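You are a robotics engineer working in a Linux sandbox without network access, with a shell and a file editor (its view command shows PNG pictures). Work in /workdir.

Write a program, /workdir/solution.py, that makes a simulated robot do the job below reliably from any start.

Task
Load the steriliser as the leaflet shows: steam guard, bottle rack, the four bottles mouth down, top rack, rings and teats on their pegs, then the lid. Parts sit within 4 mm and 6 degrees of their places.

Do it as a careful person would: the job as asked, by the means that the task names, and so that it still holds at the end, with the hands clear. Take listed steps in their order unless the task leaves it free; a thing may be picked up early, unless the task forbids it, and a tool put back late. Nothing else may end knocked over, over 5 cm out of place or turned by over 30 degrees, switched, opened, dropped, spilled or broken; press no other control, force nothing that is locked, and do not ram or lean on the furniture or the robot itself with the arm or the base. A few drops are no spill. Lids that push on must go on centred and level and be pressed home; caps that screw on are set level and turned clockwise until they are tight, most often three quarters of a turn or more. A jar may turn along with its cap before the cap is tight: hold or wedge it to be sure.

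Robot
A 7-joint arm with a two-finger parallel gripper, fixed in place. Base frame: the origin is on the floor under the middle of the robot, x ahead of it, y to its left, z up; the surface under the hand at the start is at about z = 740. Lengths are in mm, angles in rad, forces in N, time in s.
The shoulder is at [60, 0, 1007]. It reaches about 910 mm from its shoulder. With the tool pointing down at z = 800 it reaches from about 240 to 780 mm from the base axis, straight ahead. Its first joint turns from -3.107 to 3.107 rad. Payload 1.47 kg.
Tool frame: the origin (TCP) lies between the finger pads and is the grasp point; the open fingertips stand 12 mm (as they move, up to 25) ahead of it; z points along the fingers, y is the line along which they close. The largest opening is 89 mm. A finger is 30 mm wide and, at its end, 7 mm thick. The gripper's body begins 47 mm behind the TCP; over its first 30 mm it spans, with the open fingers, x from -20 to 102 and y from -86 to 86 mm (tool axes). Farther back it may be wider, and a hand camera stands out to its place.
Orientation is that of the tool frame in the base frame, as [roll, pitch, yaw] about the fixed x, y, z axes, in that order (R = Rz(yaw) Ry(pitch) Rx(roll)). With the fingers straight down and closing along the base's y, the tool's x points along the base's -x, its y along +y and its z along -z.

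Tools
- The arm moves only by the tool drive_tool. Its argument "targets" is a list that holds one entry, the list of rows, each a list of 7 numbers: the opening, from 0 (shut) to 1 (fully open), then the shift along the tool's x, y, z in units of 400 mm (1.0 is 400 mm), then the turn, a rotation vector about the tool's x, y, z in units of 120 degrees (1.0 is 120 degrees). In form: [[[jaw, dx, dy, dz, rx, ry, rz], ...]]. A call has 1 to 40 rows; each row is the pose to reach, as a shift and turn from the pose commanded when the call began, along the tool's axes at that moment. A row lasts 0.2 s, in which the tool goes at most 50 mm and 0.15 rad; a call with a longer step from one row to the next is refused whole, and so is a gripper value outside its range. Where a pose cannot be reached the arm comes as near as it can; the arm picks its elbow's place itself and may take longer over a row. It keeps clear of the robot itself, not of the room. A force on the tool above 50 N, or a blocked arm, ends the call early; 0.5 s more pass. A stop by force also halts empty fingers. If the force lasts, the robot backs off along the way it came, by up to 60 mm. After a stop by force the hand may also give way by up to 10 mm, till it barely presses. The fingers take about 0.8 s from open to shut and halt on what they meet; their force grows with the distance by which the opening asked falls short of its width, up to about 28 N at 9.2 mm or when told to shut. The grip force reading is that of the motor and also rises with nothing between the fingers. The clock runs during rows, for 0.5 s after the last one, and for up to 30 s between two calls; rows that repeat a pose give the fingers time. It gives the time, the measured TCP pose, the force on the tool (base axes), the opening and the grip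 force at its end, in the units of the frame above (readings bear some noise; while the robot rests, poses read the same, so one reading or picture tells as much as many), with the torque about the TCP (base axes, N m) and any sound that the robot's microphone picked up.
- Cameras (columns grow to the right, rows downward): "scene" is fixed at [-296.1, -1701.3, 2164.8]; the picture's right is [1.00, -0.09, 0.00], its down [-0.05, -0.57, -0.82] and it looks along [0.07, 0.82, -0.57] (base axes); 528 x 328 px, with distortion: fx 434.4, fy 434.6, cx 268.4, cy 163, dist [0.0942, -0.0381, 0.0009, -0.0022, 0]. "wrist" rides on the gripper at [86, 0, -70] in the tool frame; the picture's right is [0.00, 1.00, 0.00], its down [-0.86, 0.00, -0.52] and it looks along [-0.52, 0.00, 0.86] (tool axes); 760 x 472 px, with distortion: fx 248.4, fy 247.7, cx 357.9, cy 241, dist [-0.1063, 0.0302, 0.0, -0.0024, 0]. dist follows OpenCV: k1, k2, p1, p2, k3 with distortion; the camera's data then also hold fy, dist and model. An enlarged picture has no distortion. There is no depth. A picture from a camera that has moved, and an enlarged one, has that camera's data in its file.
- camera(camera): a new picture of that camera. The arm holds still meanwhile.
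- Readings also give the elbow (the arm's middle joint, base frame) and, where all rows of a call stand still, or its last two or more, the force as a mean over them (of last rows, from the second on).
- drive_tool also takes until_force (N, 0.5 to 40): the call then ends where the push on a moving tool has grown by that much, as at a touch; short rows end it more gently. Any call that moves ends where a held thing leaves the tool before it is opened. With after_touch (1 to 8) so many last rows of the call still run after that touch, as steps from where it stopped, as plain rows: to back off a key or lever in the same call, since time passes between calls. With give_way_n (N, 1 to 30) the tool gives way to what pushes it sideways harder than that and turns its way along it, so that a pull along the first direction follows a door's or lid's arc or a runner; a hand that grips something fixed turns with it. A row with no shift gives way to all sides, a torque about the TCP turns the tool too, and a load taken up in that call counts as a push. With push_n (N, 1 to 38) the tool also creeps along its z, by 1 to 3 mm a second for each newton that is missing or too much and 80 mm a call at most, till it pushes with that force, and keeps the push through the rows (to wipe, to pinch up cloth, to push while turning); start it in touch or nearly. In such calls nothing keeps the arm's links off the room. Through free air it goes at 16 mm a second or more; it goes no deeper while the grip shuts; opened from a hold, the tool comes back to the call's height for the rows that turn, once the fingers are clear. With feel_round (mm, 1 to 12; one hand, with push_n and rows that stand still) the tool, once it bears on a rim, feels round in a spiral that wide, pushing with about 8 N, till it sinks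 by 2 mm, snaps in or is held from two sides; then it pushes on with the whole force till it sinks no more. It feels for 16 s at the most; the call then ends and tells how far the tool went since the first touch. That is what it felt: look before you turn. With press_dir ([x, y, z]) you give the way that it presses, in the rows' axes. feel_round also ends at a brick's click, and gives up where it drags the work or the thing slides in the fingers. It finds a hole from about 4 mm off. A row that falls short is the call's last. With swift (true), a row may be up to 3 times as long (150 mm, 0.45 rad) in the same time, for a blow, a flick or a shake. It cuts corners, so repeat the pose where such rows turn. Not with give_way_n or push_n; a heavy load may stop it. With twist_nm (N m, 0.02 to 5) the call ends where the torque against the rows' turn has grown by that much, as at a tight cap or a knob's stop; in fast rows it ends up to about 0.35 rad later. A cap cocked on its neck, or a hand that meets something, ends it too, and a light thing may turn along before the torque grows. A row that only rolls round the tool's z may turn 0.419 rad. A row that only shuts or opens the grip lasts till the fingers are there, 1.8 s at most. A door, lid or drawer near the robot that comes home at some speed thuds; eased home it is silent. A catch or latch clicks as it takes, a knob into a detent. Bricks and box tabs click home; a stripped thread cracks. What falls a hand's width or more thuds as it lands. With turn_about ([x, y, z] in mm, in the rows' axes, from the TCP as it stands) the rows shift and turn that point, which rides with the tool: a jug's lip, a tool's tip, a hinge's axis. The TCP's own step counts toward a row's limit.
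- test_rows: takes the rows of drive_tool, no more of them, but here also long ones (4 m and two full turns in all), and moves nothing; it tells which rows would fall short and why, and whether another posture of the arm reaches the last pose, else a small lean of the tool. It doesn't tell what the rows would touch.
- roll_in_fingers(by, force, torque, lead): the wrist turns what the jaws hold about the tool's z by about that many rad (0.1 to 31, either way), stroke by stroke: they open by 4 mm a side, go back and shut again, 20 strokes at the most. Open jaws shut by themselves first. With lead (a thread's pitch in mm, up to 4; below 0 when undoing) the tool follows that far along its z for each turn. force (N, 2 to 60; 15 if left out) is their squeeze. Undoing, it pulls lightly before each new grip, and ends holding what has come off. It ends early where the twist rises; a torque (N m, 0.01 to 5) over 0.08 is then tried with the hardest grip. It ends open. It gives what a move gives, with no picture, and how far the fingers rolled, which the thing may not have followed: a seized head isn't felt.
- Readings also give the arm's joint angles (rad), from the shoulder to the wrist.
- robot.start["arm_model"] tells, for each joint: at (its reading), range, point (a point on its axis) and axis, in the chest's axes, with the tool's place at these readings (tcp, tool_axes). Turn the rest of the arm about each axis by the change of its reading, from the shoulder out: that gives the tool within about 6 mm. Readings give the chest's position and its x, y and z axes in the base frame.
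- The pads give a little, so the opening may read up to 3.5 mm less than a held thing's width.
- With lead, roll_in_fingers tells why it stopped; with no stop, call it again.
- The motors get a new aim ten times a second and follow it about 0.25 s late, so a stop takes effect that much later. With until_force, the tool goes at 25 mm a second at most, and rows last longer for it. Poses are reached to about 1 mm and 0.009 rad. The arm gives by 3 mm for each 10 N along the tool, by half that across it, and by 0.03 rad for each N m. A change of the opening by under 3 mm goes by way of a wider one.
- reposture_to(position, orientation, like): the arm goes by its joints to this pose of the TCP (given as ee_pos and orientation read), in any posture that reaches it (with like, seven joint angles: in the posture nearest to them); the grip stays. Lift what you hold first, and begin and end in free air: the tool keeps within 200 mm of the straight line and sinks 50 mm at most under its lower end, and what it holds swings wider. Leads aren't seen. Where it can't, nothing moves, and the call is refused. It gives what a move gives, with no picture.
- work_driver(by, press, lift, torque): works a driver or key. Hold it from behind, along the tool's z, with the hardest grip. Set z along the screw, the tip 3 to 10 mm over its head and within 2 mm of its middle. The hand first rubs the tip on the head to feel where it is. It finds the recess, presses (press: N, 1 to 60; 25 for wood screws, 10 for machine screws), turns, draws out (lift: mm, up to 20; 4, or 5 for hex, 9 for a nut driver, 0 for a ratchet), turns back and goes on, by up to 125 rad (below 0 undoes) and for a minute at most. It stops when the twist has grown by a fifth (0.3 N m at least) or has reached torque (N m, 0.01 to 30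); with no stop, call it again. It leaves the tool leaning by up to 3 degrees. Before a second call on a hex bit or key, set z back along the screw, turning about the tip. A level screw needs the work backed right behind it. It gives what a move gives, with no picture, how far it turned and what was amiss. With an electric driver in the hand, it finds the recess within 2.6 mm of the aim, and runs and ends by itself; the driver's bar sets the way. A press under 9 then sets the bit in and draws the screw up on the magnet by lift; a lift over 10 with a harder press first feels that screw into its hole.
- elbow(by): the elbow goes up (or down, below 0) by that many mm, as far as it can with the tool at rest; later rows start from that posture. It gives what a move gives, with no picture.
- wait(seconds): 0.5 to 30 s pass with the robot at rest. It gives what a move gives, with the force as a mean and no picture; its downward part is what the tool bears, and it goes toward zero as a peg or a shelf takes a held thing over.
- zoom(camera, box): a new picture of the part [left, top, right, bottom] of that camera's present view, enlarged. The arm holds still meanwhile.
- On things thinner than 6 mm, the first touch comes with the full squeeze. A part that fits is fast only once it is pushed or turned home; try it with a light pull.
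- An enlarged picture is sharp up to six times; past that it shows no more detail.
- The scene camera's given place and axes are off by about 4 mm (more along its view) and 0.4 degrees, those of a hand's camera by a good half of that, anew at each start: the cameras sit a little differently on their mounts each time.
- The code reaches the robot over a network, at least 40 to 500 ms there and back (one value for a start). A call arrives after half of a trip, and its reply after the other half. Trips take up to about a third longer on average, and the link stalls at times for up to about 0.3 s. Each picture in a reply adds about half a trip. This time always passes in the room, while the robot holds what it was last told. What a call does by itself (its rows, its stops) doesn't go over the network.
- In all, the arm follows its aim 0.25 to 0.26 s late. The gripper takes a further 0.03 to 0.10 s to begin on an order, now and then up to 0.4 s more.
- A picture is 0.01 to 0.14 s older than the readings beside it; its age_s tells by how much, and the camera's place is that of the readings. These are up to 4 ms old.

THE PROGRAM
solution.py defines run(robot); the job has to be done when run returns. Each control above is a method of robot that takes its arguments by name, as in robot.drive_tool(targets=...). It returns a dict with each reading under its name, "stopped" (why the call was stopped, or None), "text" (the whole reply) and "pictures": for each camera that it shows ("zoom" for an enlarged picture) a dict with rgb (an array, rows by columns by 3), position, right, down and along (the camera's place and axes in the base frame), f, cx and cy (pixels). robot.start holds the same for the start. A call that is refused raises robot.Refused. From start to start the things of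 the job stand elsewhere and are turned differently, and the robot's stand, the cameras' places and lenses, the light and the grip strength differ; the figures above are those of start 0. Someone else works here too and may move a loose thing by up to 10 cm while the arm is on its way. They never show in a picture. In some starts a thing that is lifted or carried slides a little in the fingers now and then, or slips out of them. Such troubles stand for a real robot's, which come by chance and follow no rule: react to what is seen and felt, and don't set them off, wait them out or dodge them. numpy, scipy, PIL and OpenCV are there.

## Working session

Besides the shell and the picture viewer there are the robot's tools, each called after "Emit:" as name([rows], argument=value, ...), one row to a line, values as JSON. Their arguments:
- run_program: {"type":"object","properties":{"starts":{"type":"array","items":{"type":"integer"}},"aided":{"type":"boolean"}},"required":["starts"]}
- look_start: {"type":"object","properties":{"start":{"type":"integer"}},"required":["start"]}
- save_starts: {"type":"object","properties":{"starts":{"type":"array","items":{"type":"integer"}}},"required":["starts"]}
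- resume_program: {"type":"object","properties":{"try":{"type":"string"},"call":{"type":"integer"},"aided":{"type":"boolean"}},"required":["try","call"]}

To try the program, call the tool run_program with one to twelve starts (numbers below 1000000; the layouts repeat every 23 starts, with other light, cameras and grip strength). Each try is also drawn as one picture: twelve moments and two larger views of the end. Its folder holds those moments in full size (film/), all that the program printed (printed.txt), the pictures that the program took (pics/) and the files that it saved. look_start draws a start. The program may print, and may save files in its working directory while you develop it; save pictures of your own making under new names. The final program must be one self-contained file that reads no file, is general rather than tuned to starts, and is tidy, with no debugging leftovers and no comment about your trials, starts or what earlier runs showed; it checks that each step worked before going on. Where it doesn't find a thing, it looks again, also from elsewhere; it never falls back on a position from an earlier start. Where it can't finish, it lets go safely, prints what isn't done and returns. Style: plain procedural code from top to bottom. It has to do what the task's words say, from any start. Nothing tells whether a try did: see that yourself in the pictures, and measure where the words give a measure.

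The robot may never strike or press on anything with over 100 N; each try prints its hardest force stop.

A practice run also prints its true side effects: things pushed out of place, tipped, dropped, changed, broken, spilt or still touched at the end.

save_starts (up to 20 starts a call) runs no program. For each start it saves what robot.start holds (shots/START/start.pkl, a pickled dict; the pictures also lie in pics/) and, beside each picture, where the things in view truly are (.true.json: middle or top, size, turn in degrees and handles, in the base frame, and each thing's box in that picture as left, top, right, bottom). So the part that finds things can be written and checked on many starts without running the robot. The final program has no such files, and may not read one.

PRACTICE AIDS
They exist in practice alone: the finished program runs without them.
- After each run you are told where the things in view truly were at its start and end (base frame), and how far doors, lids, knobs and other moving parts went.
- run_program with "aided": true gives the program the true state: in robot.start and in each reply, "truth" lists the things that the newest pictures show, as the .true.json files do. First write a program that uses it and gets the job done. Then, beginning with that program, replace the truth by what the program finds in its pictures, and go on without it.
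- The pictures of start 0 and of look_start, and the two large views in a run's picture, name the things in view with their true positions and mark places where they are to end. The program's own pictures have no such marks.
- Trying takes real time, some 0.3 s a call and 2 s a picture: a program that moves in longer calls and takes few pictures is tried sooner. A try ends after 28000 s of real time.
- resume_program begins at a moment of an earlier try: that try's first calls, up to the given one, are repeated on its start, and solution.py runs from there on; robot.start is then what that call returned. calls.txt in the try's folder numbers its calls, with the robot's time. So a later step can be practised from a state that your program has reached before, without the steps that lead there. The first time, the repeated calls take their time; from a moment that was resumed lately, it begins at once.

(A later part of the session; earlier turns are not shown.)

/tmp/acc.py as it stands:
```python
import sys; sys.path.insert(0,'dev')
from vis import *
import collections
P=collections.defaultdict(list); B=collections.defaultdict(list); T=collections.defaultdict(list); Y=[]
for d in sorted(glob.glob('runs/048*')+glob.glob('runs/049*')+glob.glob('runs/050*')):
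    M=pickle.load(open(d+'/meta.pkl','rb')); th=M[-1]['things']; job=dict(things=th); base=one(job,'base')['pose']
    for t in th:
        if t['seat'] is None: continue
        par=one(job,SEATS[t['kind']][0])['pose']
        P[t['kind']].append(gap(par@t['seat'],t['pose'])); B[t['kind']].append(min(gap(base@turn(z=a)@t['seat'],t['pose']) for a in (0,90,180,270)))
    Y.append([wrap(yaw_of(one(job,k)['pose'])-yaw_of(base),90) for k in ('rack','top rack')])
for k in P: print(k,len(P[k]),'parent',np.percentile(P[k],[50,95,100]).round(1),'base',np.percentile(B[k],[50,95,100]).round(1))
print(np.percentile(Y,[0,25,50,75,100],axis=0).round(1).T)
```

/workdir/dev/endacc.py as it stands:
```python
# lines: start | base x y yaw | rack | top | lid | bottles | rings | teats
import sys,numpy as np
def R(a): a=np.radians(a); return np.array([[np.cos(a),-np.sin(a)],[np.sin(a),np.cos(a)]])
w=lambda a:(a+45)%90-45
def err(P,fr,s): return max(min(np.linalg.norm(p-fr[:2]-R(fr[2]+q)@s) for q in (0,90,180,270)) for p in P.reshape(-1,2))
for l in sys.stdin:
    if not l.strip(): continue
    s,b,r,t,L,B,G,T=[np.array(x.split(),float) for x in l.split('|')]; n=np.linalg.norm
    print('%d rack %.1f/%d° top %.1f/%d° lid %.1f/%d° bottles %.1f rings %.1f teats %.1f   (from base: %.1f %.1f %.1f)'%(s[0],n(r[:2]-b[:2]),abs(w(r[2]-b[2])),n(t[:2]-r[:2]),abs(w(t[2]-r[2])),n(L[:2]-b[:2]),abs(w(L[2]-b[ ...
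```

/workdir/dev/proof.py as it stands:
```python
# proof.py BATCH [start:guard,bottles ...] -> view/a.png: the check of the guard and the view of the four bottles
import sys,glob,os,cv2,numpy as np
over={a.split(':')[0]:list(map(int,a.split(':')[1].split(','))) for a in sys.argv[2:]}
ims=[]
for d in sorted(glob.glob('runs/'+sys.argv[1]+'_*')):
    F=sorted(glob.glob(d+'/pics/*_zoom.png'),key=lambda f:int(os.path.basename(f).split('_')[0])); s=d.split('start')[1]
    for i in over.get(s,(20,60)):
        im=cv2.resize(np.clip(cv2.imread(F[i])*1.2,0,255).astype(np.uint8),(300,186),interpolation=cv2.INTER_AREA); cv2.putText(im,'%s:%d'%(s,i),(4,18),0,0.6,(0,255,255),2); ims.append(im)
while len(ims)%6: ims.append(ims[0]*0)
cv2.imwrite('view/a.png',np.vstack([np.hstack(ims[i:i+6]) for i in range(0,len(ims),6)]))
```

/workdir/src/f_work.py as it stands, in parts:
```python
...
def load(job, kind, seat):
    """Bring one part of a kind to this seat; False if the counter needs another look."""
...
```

```bash
cd /workdir && cat > view/e052.txt <<'E'
226|332 360 65|332 359 -25|332 359 -115|331 361 -25|352 303 277 339 388 379|354 297 395 381 270 336 310 422|282 383 356 408 382 336 309 311
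227|530 215 -89|529 216 -179|529 216 -179|531 217 -179|488 175 573 174|577 171 576 265 481 263 484 169|529 271 530 162 583 219 474 216
228|487 158 89|486 159 179|486 159 180|487 158 -91|526 117 443 119|439 206 438 113 533 112 533 205|485 104 431 159 486 214 539 160
229|450 352 -41|450 353 -41|451 353 -41|450 353 -40|511 357 392 349 454 294|456 287 517 357 446 420 385 348|408 389 415 311 492 318 487 394
230|518 214 -86|518 214 -176|518 214 -176|516 212 -86|564 176 473 253 480 169|468 258 568 171 474 165 561 264|462 211 572 218 522 160 514 270
231|660 161 100|658 162 -80|659 162 -171|661 160 -80|610 197 625 114|605 201 619 108 698 217 713 122|650 216 712 171 604 152 668 108
232|544 112 -88|545 111 -88|545 111 -178|543 112 -88|503 151 505 68 589 71|594 65 500 63 589 159 496 156|491 110 547 55 602 112 543 166
233|309 330 33|311 330 -57|311 329 -146|310 331 -58|300 271 369 316|245 342 324 395 299 265 376 318|356 361 343 284 281 376 264 299
234|451 381 -41|450 382 -41|450 382 -41|451 381 -41|391 379 455 323 511 386|385 378 455 316 446 448 517 386|492 346 409 418 487 423 414 340
235|614 236 176|613 237 176|613 237 175|615 234 -94|652 193 574 281 568 199|663 279 563 194 656 186 570 287|608 184 668 233 616 292 557 241
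236|379 450 -131|379 451 -41|378 451 -131|380 451 -41|438 454 383 391 319 445|313 446 383 385 445 457 373 519|414 494 420 415 337 489 342 410
E
python dev/endacc.py < view/e052.txt; for d in runs/052_*; do echo $d $(ls $d/pics/*_zoom.png | wc -l) "$(cat $d/printed.txt)"; done; for d in runs/051_*; do echo $d $(ls $d/pics/*_zoom.png | wc -l); done; python dev/proof.py 052
```

```text
226 rack 1.0/0° top 0.0/0° lid 1.4/0° bottles 0.9 rings 0.9 teats 1.9   (from base: 1.3 1.8 2.0)
227 rack 1.4/0° top 0.0/0° lid 2.2/0° bottles 1.7 rings 1.4 teats 2.3   (from base: 2.8 2.3 3.6)
228 rack 1.4/0° top 0.0/1° lid 0.0/0° bottles 1.5 rings 1.4 teats 2.2   (from base: 2.8 2.0 4.2)
229 rack 1.0/0° top 1.0/0° lid 1.0/1° bottles 1.8 rings 0.8 teats 1.5   (from base: 1.9 1.9 2.1)
230 rack 0.0/0° top 0.0/0° lid 2.8/0° bottles 1.5 rings 1.2 teats 1.4   (from base: 1.5 1.2 1.4)
231 rack 2.2/0° top 1.0/1° lid 1.4/0° bottles 1.3 rings 1.2 teats 1.6   (from base: 2.4 3.2 2.2)
232 rack 1.4/0° top 0.0/0° lid 1.0/0° bottles 1.5 rings 1.5 teats 2.2   (from base: 2.9 2.2 3.6)
233 rack 2.0/0° top 1.0/1° lid 1.4/1° bottles 1.7 rings 1.7 teats 1.6   (from base: 3.5 3.8 4.0)
234 rack 1.4/0° top 0.0/0° lid 0.0/0° bottles 1.8 rings 1.5 teats 1.0   (from base: 2.3 1.7 1.2)
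235 rack 1.4/0° top 0.0/1° lid 2.2/0° bottles 1.0 rings 1.2 teats 1.8   (from base: 2.3 1.8 3.6)
236 rack 1.0/0° top 1.0/0° lid 1.4/0° bottles 2.0 rings 1.7 teats 2.0   (from base: 1.1 3.0 3.0)
runs/052_start226 125 
runs/052_start227 128 
runs/052_start228 141 
runs/052_start229 128 
runs/052_start230 125 
runs/052_start231 139 
runs/052_start232 125 
runs/052_start233 136 
runs/052_start234 125 
runs/052_start235 125 
runs/052_start236 132 
runs/051_start214 140
runs/051_start215 136
runs/051_start216 140
runs/051_start217 146
runs/051_start218 140
runs/051_start219 125
runs/051_start220 125
runs/051_start221 125
runs/051_start222 135
runs/051_start223 143
runs/051_start224 125
runs/051_start225 125
```

View /workdir/view/a.png

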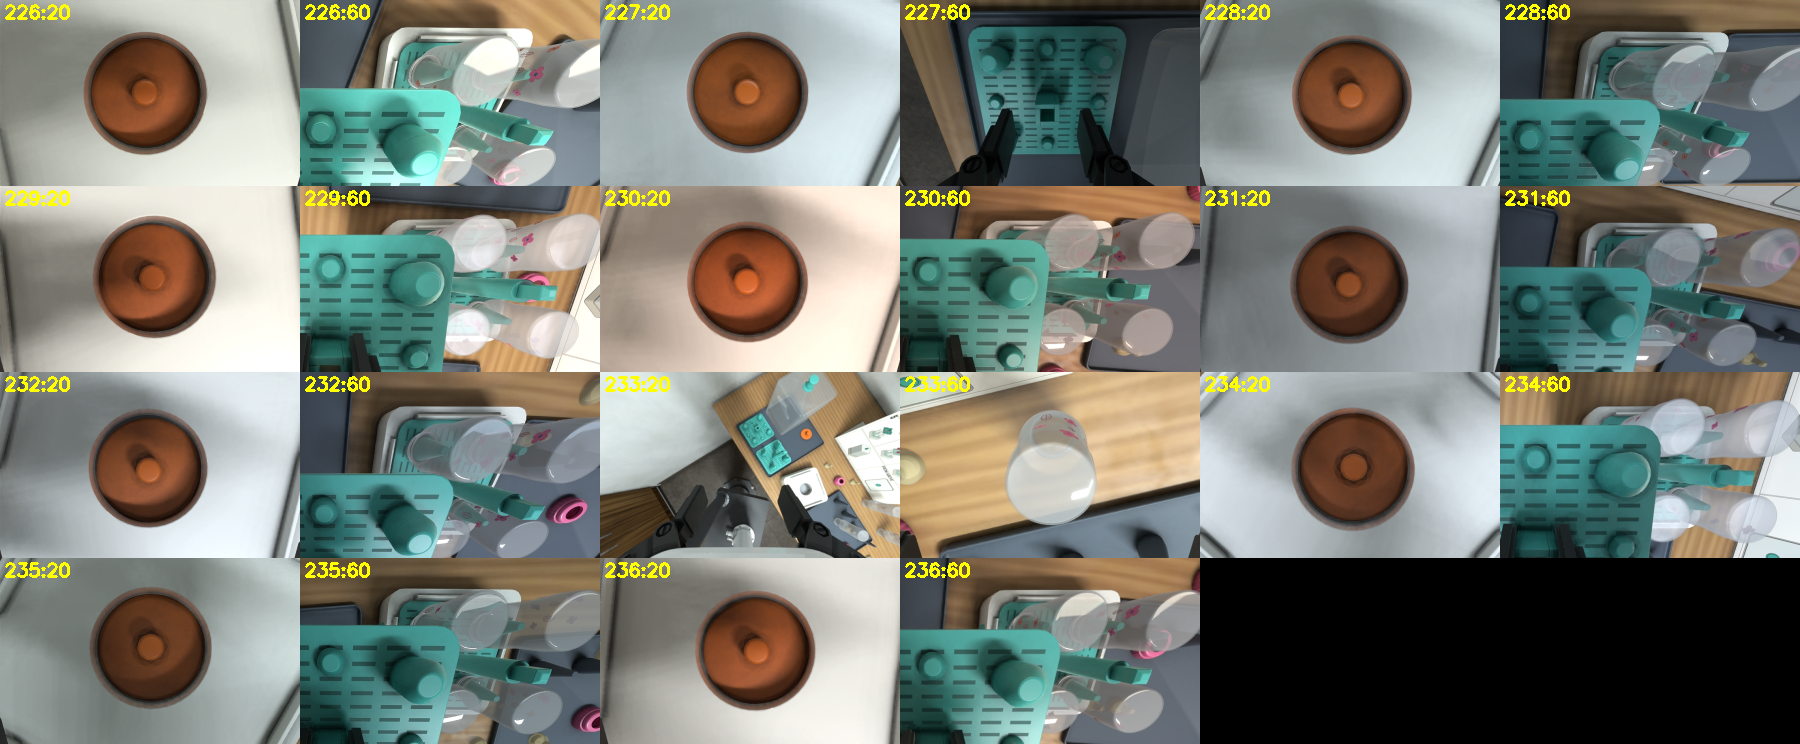

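```bash
cd /workdir && cat dev/sheet.py; echo ---; cat dev/bias.py; echo ---; cat dev/acc.py; echo ---; cat dev/rv.py; echo ---; cat src/t_dev.py; echo ---; cat dev/idx.py
```

```text
import cv2,numpy as np,sys
# usage: sheet.py out cols width files...
out,cols,w=sys.argv[1],int(sys.argv[2]),int(sys.argv[3])
ims=[]
for f in sys.argv[4:]:
    rot=f.endswith('@'); f=f.rstrip('@')
    im=cv2.imread(f)
    if rot: im=cv2.rotate(im,1)
    h=int(w*0.63); s=min(w/im.shape[1],h/im.shape[0])
    im=cv2.resize(im,None,fx=s,fy=s,interpolation=cv2.INTER_AREA if s<1 else cv2.INTER_CUBIC)
    c=np.zeros((h,w,3),np.uint8); c[:im.shape[0],:im.shape[1]]=im[:h,:w]
    cv2.putText(c,f.split('/')[-1][:-4],(4,16),0,0.5,(0,255,255),1); ims.append(c)
while len(ims)%cols: ims.append(np.zeros_like(ims[0]))
cv2.imwrite(out,np.vstack([np.hstack(ims[i:i+cols]) for i in range(0,len(ims),cols)]))
---
from rv import *
out={k:[] for k in ('guard','rack','top rack','lid')}
for d in sys.argv[1:]:
    M=loadrun(d)
    tb=[t for m in M for t in m['truth'] or [] if t['name']=='steriliser base'][-1]
    for k in out:
        I=[i for i,m in enumerate(M) if m['held']==k]
        if not I or I[-1]+2>=len(M) and k!='lid': continue
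        i=I[-1]; T=[t for t in M[min(i+1,len(M)-1)]['truth'] if NAMES.get(t['name'])==k]
        if not T or M[min(i+1,len(M)-1)]['held']: continue
        H=turn(z=yaw_of(M[i]['tool']))[:2,:2]
        e=np.array(T[0]['centre'][:2])-tb['centre'][:2]
        if np.linalg.norm(e)>8: continue
        b=one(M[i],'base')['pose'][:2,3]-tb['centre'][:2]
        th=[t for t in M[i]['truth'] if NAMES.get(t['name'])==k]
        h=(carry(M[i]['tool']@M[i+1]['grip'],(0,0,0)) if 0 else 0)
        later=M[min(i+2,len(M)-1)]; own=(one(later,k)['pose']-one(later,'base')['pose'])[:2,3]
        out[k].append(np.r_[e@H,b@H,own@H,tilt_of(M[i]['tool']@FINGERS_DOWN)])
for k,v in out.items():
    v=np.array(v); print(k,len(v),'mean',v.mean(0).round(2),'std',v.std(0).round(2),'rms',np.sqrt((v[:,:2]**2).sum(1).mean()).round(2),'max',np.hypot(v[:,0],v[:,1]).max().round(1))
    if k in('rack','lid'): print(v.round(1))
---
from rv import *
def acc(d):
    M=loadrun(d); base=one(dict(things=M[-1]['things']),'base')['pose']; P={}
    tb=[t for m in M for t in m['truth'] or [] if t['name']=='steriliser base'][-1]
    b0=[one(m,'base')['pose'] for m in M if one(m,'base')][12]; B=shift(*tb['centre'][:2],740)@turn(z=tb['yaw']+np.clip(wrap(yaw_of(b0)-tb['yaw'],90),-.5,.5)); Bi=np.linalg.inv(B)
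    for m in M:
        for t in m['truth'] or []:
            k=NAMES.get(t['name'])
            if k in SEATS and k!=m['held']:
                c=carry(Bi,t['centre']); seats=[carry(s,(0,0,0))[:2] for s in SEATS[k][1]]
                j=int(np.argmin([np.linalg.norm(c[:2]-s) for s in seats])); e=c[:2]-seats[j]
                if np.linalg.norm(e)<12: P[k,j]=(np.linalg.norm(e),e,wrap(t['yaw']-yaw_of(B),90),t['tilt'])
    s=d
    for k in SEATS:
        s+=' |'+k[:3]+' '+' '.join('%.1f'%P[k,j][0]+('/%.0f°'%P[k,j][2] if k in SQUARE else '')+('t%d'%P[k,j][3] if P[k,j][3] else '') for j in range(4) if (k,j) in P)
    return s
for d in sys.argv[1:]: print(acc(d))
---
from vis import *
def loadrun(d):
    d=glob.glob('runs/'+d+'*')[0] if not os.path.isdir('runs/'+d) else 'runs/'+d
    M=pickle.load(open(d+'/meta.pkl','rb')); F=sorted(glob.glob(d+'/pics/*_zoom.png'),key=lambda f:int(os.path.basename(f).split('_')[0]))
    assert len(F)>=len(M),(len(F),len(M))
    s=pickle.load(open(d+'/start.pkl','rb'))
    for m,f in zip(M,F[len(F)-len(M):]): m['file']=f; m['start']=s
    return M
def jobat(M,i):
    m=M[i]; s=m['start']; chest=shift(*s['chest position']); chest[:3,:3]=np.array(s['chest axes']).T
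    th=[dict(t) for t in m['things']]
    job=dict(robot=types.SimpleNamespace(start=s),reading=dict(ee_pos=m['tool'][:3,3],orientation=Rotation.from_matrix(m['tool'][:3,:3]).as_euler('xyz'),opening=m['opening']),arm=s['arm_model'],chest=chest,shoulder=carry(chest,s['arm_model']['point'][0]),jaw=m['opening'],held=None,grip=m['grip'],things=th,skew=m['skew'],cast=m['cast'],mount=m['mount'],mounts=[m['mount']]*(i+1),doubted=[],failed=[],survey=[],rounds=1)
    if m['held']: job['held']=min([t for t in th if t['kind']==m['held'] and t['seat'] is None],key=lambda t:min(gap(t['pose'],x['tool']) for x in M[max(0,i-4):i+1] if x['held']))
    return job
def picat(job,M,i): m=M[i]; return make_picture(job,dict(m['pic'],rgb=rgb(m)),m['tool'],m['opening'])
def label(im,t): cv2.putText(im,str(t),(8,28),0,0.9,(0,255,255),2); return im
if __name__=='__main__':
    ims=[]
    for a in sys.argv[1:]:
        p=a.split(':'); M=loadrun(p[0])
        for i in p[1].split(','):
            i=int(i); job=jobat(M,i); pic=picat(job,M,i)
            if len(p)>2:
                T=[t for t in job['things'] if t['kind']==p[2]]
                if job['held'] and job['held']['kind']==p[2]: ims.append(label(draw(job,pic,p[2],pic['tool']@job['grip'],gain=1.3),i)); continue
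                t=min(T,key=lambda t:np.linalg.norm(project(job,pic,t['pose'][:3,3])-[380,236])); ims.append(label(draw(job,screened(job,pic,t),p[2],t['pose'],gain=1.3),i))
            else: ims.append(label(np.clip(pic['rgb'][:,:,::-1]*1.3,0,255).astype(np.uint8).copy(),i))
    sheet(ims,min(3,len(ims)),600)
---


# ================================================================ dev logging (not in the final file)
import pickle, time, traceback
np.set_printoptions(precision=1, suppress=True, linewidth=200)
NAMES={'steriliser base':'base','steam guard':'guard','bottle rack':'rack','top rack':'top rack','steriliser lid':'lid','washed bottle':'bottle','washed ring':'ring','washed teat':'teat'}
LOG=[]; META=[]; DEV={}; TRUTH=[]
def log(*a):
    j=DEV.get('job'); LOG.append('%4.0f #%-3d p%-3d '%(j['reading']['time_s'] if j else 0,DEV.get('n',0),len(META)-1)+' '.join(str(x) for x in a))
class Spy:
    def __init__(s,robot): s.r=robot; s.start=robot.start; s.Refused=robot.Refused
    def __getattr__(s,name):
        def call(**k):
            r=getattr(s.r,name)(**k); DEV['n']=DEV.get('n',0)+1; DEV['truth']=r.get('truth')
            if r.get('stopped') and 'as much as was asked' not in r['stopped']: log('STOP',name,r['stopped'][:230])
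            t=r.get('text','')
            if name=='drive_tool': DEV['last']=t
            for w in ('thud','click','crack','heard','sound','short','left the'):
                if w in t and name!='zoom': log('TEXT',name,t[max(0,t.find(w)-100):t.find(w)+100].replace('\n',' ')); break
            return r
        return call
_make_picture=make_picture
def make_picture(job,shot,tool,opening):
    DEV['job']=job; pic=dict(shot); pic.pop('rgb')
    import inspect; st=inspect.stack(); tag=st[3 if st[2].function=='picture_of' else 2].function
    META.append(dict(tag=tag,pic=pic,tool=tool,opening=opening,truth=DEV.get('truth'),grip=job['grip'] if job['held'] else None,held=job['held']['kind'] if job['held'] else None,n=DEV.get('n'),
                     things=[dict(t) for t in job['things']],skew=job['skew'],cast=job['cast'],mount=job['mount'],joints=job['reading'].get('joint angles')))
    p=_make_picture(job,shot,tool,opening); p['i']=len(META)-1; return p
def truth_near(kind,pose):
    if kind in LYING: pose=pose@LYING[kind]; kind=kind[6:]
    c=carry(pose,(0,0,HEIGHT[kind]/2)); T=[t for t in DEV.get('truth') or [] if NAMES.get(t['name'])==kind]
    if not T: return ''
    t=min(T,key=lambda t:np.linalg.norm(t['centre']-c)); return 'true%s tilt %s'%(np.array(t['centre'])-c,t['tilt'])
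_fit=fit
def fit(job,pictures,kind,pose,spread,reach,*a,**k):
    r=_fit(job,pictures,kind,pose,spread,reach,*a,**k)
    import inspect; st=[f.function for f in inspect.stack()[1:4]]
    if 'find' not in st and 'sightings' not in st and not (st[0]=='measure_held' and r[1]<0.6 and np.linalg.norm(pose[:3,3]-(pictures[0]['tool']@job['grip'])[:3,3])>3):
        d=np.linalg.inv(pose)@r[0]; log('  fit',kind,st[0],'q%.2f'%r[1],'d',r[0][:3,3]-pose[:3,3],turn_of(d),truth_near(kind,r[0]) if len(pictures)==1 else '')
    return r
def traced(name):
    f=globals().get(name)
    if f is None: return
    def g(job,*a,**k):
        th=[x for x in a if isinstance(x,dict) and 'kind' in x]; d=(th[0]['kind']+str(th[0]['pose'][:3,3])) if th else ''
        log('>',name,d); r=f(job,*a,**k); log('<',name,r if not isinstance(r,np.ndarray) else r[:3,3],'F',job['reading'].get('wrist_force'),'op',job['reading'].get('opening')); return r
    globals()[name]=g
for _n in ('take_stock','calibrate','take','put','lower','let_go','stand_at','check_seat','set_upright','look_closely','feel_in','straighten_arm'): traced(_n)
_follow=follow
def follow(job,poses,*a,**k):
    r=_follow(job,poses,*a,**k)
    if r=='fell short': log('SHORT',poses[-1][:3,3],job['reading']['text'].replace('\n',' | ')[:420],'PREV',DEV.get('last','').replace('\n',' | '))
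    return r
_run=run
def run(robot):
    try: _run(Spy(robot))
    except Exception: log(traceback.format_exc()); print(traceback.format_exc()[-600:])
    finally:
        open('log.txt','w').write('\n'.join(LOG)+'\n'); pickle.dump(META,open('meta.pkl','wb')); pickle.dump({k:v for k,v in robot.start.items()},open('start.pkl','wb'))
---
# idx.py RUN:i,j ... -> view/a.png with those zoom pictures
import sys,glob,os,cv2,numpy as np
ims=[]
for a in sys.argv[1:]:
    r,cs=a.split(':'); F=sorted(glob.glob('runs/'+r+'/pics/*_zoom.png'),key=lambda f:int(os.path.basename(f).split('_')[0]))
    for c in cs.split(','):
        im=cv2.resize(np.clip(cv2.imread(F[int(c)])*1.2,0,255).astype(np.uint8),(400,248),interpolation=cv2.INTER_AREA); cv2.putText(im,r[-3:]+':'+c,(6,22),0,0.7,(0,255,255),2); ims.append(im)
while len(ims)%4: ims.append(ims[0]*0)
cv2.imwrite('view/a.png',np.vstack([np.hstack(ims[i:i+4]) for i in range(0,len(ims),4)]))
```

```bash
cd /workdir && cat > dev/seq.py <<'E'
import sys,glob,os,json,numpy as np
base={l.split('|')[0]:np.array(l.split('|')[1].split()[:2],float) for l in open(sys.argv[2])}
for d in sorted(glob.glob('runs/'+sys.argv[1]+'_*')):
    s=d.split('start')[1]; F=sorted(glob.glob(d+'/pics/*_zoom.json'),key=lambda f:int(os.path.basename(f).split('_')[0])); out=''
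    for i,f in enumerate(F):
        j=json.load(open(f)); p=np.array(j['position']); R=np.column_stack([j['right'],j['down'],j['along']])
        tcp=p+R@np.array([0,37.2,104.8])
        out+=('S' if j['f']<260 and tcp[2]>1100 else 'b' if np.linalg.norm(tcp[:2]-base[s])<85 else '.')+(' ' if i%7==6 else '')
    print(s,out)
E
python dev/seq.py 052 view/e052.txt; python dev/bias.py $(ls runs | grep -E '^(048|049|050)_') | grep -E '^(guard|rack|top|lid)'; python dev/acc.py $(ls runs | grep -E '^(049|050)_')
```

```text
226 SSSSSSS SSbbbbb ....bbb .....bb ....bbb ....bbb ....bbb ....bbb .....bb ....bbb ....bbb ....bbb ....bbb ....bbb ....bbb ....bbb ....bbb ....bb
227 SSSSSSS SSbbbbb ....bbb .....bb .bb.... bbb.... bbb.... bbb.... bbb.... .bb.... bbb.... bbb.... bbb.... bbb.... bbb.... bbb.... bbb.... bbb.... bb
228 SSSSSSS SSbbbbb ....bbb .....bb ....bbb ....bbb ....bbb ....bbb .....bb ....bbb ....bbb ....bbb ....bbb ...SSSS SSSSS.. ......b bb....b bb....b bb....b bb....S b
229 SSSSSSS SSbbbbb ....bbb .....bb ....bbb ....bbb ....bbb ....bbb .....bb ....bbb ....bbb ....bbb bbb.... bbb.... bbb.... bbb.... bbb.... bbb.... bb
230 SSSSSSS SSbbbbb ....bbb .....bb ....bbb ....bbb ....bbb ....bbb .....bb ....bbb ....bbb ....bbb ....bbb ....bbb ....bbb ....bbb ....bbb ....Sb
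231 SSSSSSS SSbbbbb ....bbb .....bb ....bbb ....bbb ....bbb ....bbb .....bb ....bbb ....bbb ....bbb ....bbb ....bbb ....bbb ...SSSS SSSSS.. ....bbb ....bbb ....Sb
232 SSSSSSS SSbbbbb ....bbb .....bb ....bbb ....bbb ....bbb ....bbb .....bb ....bbb ....bbb ....bbb ....bbb ....bbb ....bbb ....bbb ....bbb ....Sb
233 SSSSSSS SSbbbb. ..SSSSS SSSS... .bbb... ..bb... .bbb... .bbb... .bbb... .bbb... ..bb... .bbb... .bbb... .bbb... .bbb... .bbb... .bbb... .bbb... .bbb... .bb
234 SSSSSSS SSbbbbb ....bbb .....bb ....bbb ....bbb ....bbb ....bbb .....bb ....bbb ....bbb ....bbb ....bbb ....bbb ....bbb ....bbb ....bbb ....Sb
235 SSSSSSS SSbbbbb ....bbb .....bb ....bbb ....bbb ....bbb ....bbb .....bb ....bbb ....bbb ....bbb ....bbb ....bbb ....bbb ....bbb ....bbb ....Sb
236 SSSSSSS SSbbbbb ....bbb .....bb ....bbb ....bbb ....bbb ....bbb .....bb .bb.... bbb.... bbb.... bbb.... ....bbb ....bbb ....bbb ....bbb ....bbb ....Sb
guard 34 mean [ 0.31  0.22 -0.08 -0.02  0.17 -0.    5.15] std [0.75 0.72 0.28 0.4  0.67 0.6  5.  ] rms 1.11 max 2.2
rack 34 mean [ 0.13  0.36 -0.09 -0.02  0.05  0.43  0.32] std [0.73 0.66 0.36 0.39 0.71 0.61 0.16] rms 1.06 max 2.0
top rack 34 mean [-0.01  0.44 -0.11 -0.01 -0.    0.51  4.17] std [0.91 0.96 0.39 0.47 0.85 0.77 6.68] rms 1.39 max 2.2
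lid 34 mean [ 0.6   0.13 -0.11  0.1   0.25  0.42 25.1 ] std [0.77 0.97 0.39 0.48 0.65 0.82 9.96] rms 1.38 max 2.2
049_start177 |gua 0.0 |rac 1.0/0° |bot 0.6 0.8 1.5 1.6 |top 0.0/1° |rin 0.6 1.9 1.8 1.4 |tea 1.7 2.5 1.7 |lid 1.4/0°
049_start178 |gua 2.0 |rac 1.4/0° |bot 1.6 1.8 1.4 1.3 |top 1.4/-2° |rin 2.2 3.9 1.8 3.6 |tea 3.8 2.4 1.7 4.2 |lid 1.4/-1°
049_start179 |gua 2.0 |rac 2.0/-0° |bot 2.7 2.7 1.4 2.7 |top 2.0/-0° |rin 2.6 2.1 2.1 3.6 |tea 1.2 1.1 3.9 |lid 2.0/-0°
049_start181 |gua 1.4 |rac 1.4/0° |bot 0.7 1.9 1.5 1.8 |top 1.4/1° |rin 2.4 2.3 3.9 1.1 |tea 1.0 3.3 4.6 |lid 1.0/0°
049_start182 |gua 1.0 |rac 1.0/0° |bot 1.1 1.8 1.3 0.8 |top 1.0/1° |rin 2.0 1.2 1.2 1.8 |tea 1.0 1.4 2.2 |lid 1.4/0°
049_start183 |gua 1.0 |rac 1.0/1° |bot 1.6 1.4 2.6 1.0 |top 1.0/-0° |rin 3.0 0.7 1.6 1.7 |tea 2.2 1.9 1.7 1.3 |lid 1.0/1°
049_start184 |gua 0.0 |rac 1.4/-0° |bot 1.9 3.0 2.6 2.7 |top 2.2/-0° |rin 2.6 1.9 2.3 3.3 |tea 2.5 2.5 2.5 |lid 1.4/-0°
049_start186 |gua 1.0 |rac 1.0/-0° |bot 0.7 1.4 0.9 1.5 |top 1.0/1° |rin 1.4 2.4 1.2 1.8 |tea 0.1 2.8 2.7 1.1 |lid 1.4/-0°
049_start187 |gua 1.4 |rac 1.4/-1° |bot 0.4 1.7 1.2 2.0 |top 1.4/-2° |rin 3.5 2.1 3.0 1.1 |tea 0.8 4.1 0.8 |lid 2.2/-1°
049_start189 |gua 1.0 |rac 2.0/0° |bot 2.1 1.7 1.1 1.6 |top 2.0/-1° |rin 2.1 2.5 1.9 2.3 |tea 2.2 1.2 1.6 |lid 1.0/0°
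049_start190 |gua 0.0 |rac 1.0/-0° |bot 2.6 2.4 2.4 2.8 |top 1.0/1° |rin 2.2 1.3 1.1 1.1 |tea 3.9 1.1 1.6 1.6 |lid 1.4/-0°
049_start191 |gua 1.4 |rac 1.0/0° |bot 1.0 2.6 0.6 1.0 |top 1.4/-1° |rin 2.7 0.7 1.7 2.4 |tea 1.7 1.6 1.9 |lid 1.4/0°
050_start196 |gua 1.0 |rac 1.0/0° |bot 1.7 1.2 1.3 1.9 |top 1.0/-0° |rin 1.8 1.3 2.8 1.9 |tea 1.9 2.6 0.4 |lid 1.4/0°
050_start197 |gua 1.4 |rac 0.0/0° |bot 0.4 1.4 0.6 1.9 |top 0.0/-0° |rin 1.1 0.4 1.0 0.7 |tea 0.7 2.2 0.7 1.2 |lid 2.0/0°
050_start199 |gua 0.0 |rac 1.0/-0° |bot 1.8 1.1 1.6 3.1 |top 2.0/-0° |rin 2.5 1.5 2.0 2.1 |tea 1.9 2.1 2.1 2.4 |lid 1.0/-0°
050_start200 |gua 1.0 |rac 1.0/0° |bot 2.5 2.5 0.8 0.7 |top 1.0/0° |rin 1.6 1.7 1.0 1.1 |tea 1.1 1.2 0.5 |lid 1.0/0°
050_start201 |gua 1.0 |rac 1.4/0° |bot 0.8 1.4 1.4 2.4 |top 1.4/-1° |rin 1.4 2.9 1.2 0.3 |tea 3.8 0.6 1.6 |lid 1.4/-1°
050_start202 |gua 1.4 |rac 1.0/-0° |bot 0.9 0.9 1.4 0.5 |top 1.0/1° |rin 1.7 1.7 3.0 0.7 |tea 1.2 3.2 1.4 |lid 1.4/-0°
050_start203 |gua 1.0 |rac 0.0/-0° |bot 0.2 0.2 1.3 0.8 |top 1.0/-0° |rin 1.4 1.4 1.4 1.8 |tea 1.5 0.7 2.1 |lid 1.0/0°
050_start204 |gua 1.4 |rac 0.0/0° |bot 1.5 0.9 1.5 0.5 |top 0.0/1° |rin 1.5 0.8 1.3 1.8 |tea 2.4 1.3 2.3 1.3 |lid 1.4/0°
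050_start205 |gua 0.0 |rac 1.4/-0° |bot 1.5 2.9 2.2 2.5 |top 1.4/-0° |rin 1.5 2.3 1.5 1.8 |tea 1.6 2.1 2.1 |lid 2.2/-0°
050_start206 |gua 2.2 |rac 1.0/-0° |bot 2.4 1.5 2.3 1.6 |top 1.0/1° |rin 1.7 1.6 1.6 2.4 |tea 0.3 2.0 0.3 1.9 |lid 1.0/-0°
050_start207 |gua 1.0 |rac 1.0/-0° |bot 2.1 1.3 0.2 1.2 |top 1.4/1° |rin 1.9 2.7 1.5 0.7 |tea 2.1 1.3 1.6 |lid 1.0/-0°
050_start213 |gua 0.0 |rac 1.4/-0° |bot 1.8 0.6 0.4 0.9 |top 2.0/-0° |rin 1.2 1.9 2.3 1.9 |tea 2.3 2.8 1.1 2.2 |lid 1.0/-0°
```

```bash
cd /workdir && python dev/idx.py 052_start227:26,27,29,30,63 052_start228:84,85,86,96,97 052_start229:82,83,85,86 052_start231:105,106,107,117 052_start233:13,14,15,25,31,71 052_start236:61,62,64,65,89,90,91,94
```

```text
(no output)
```

View /workdir/view/a.png

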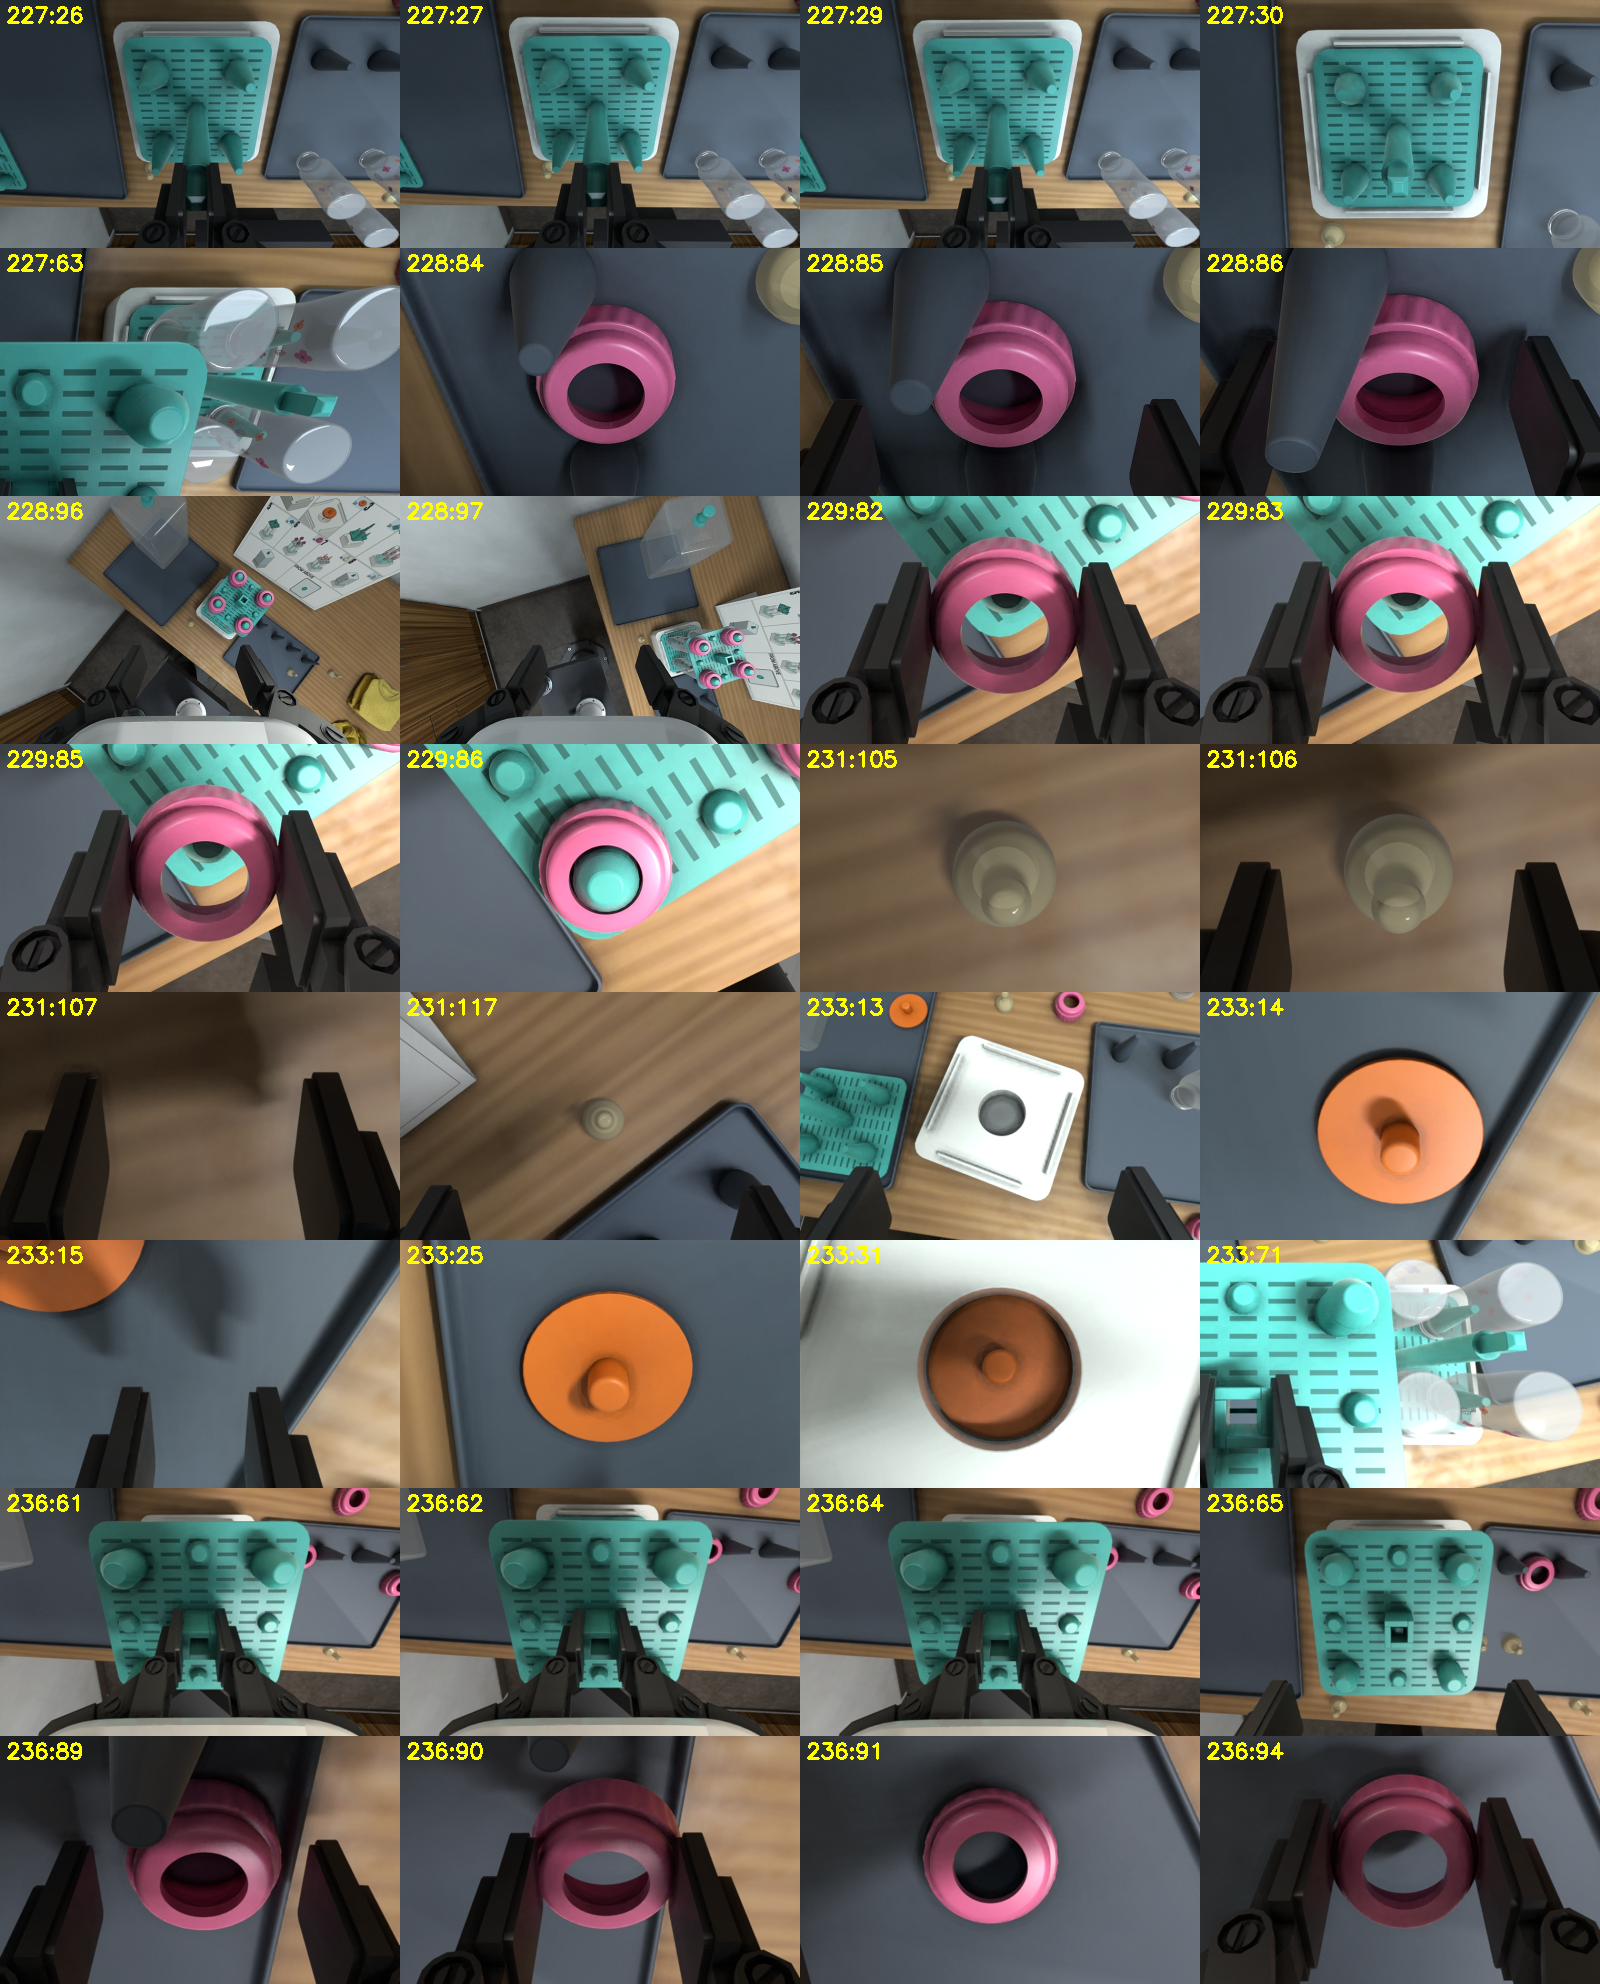

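```bash
cd /workdir && cmp solution.py solution_050.py && echo same; python dev/seq.py 052 view/e052.txt | grep ^228; python dev/idx.py 052_start228:90,91,92,93,94,103,104,105,106,107,110,113
```

```text
same
228 SSSSSSS SSbbbbb ....bbb .....bb ....bbb ....bbb ....bbb ....bbb .....bb ....bbb ....bbb ....bbb ....bbb ...SSSS SSSSS.. ......b bb....b bb....b bb....b bb....S b
```

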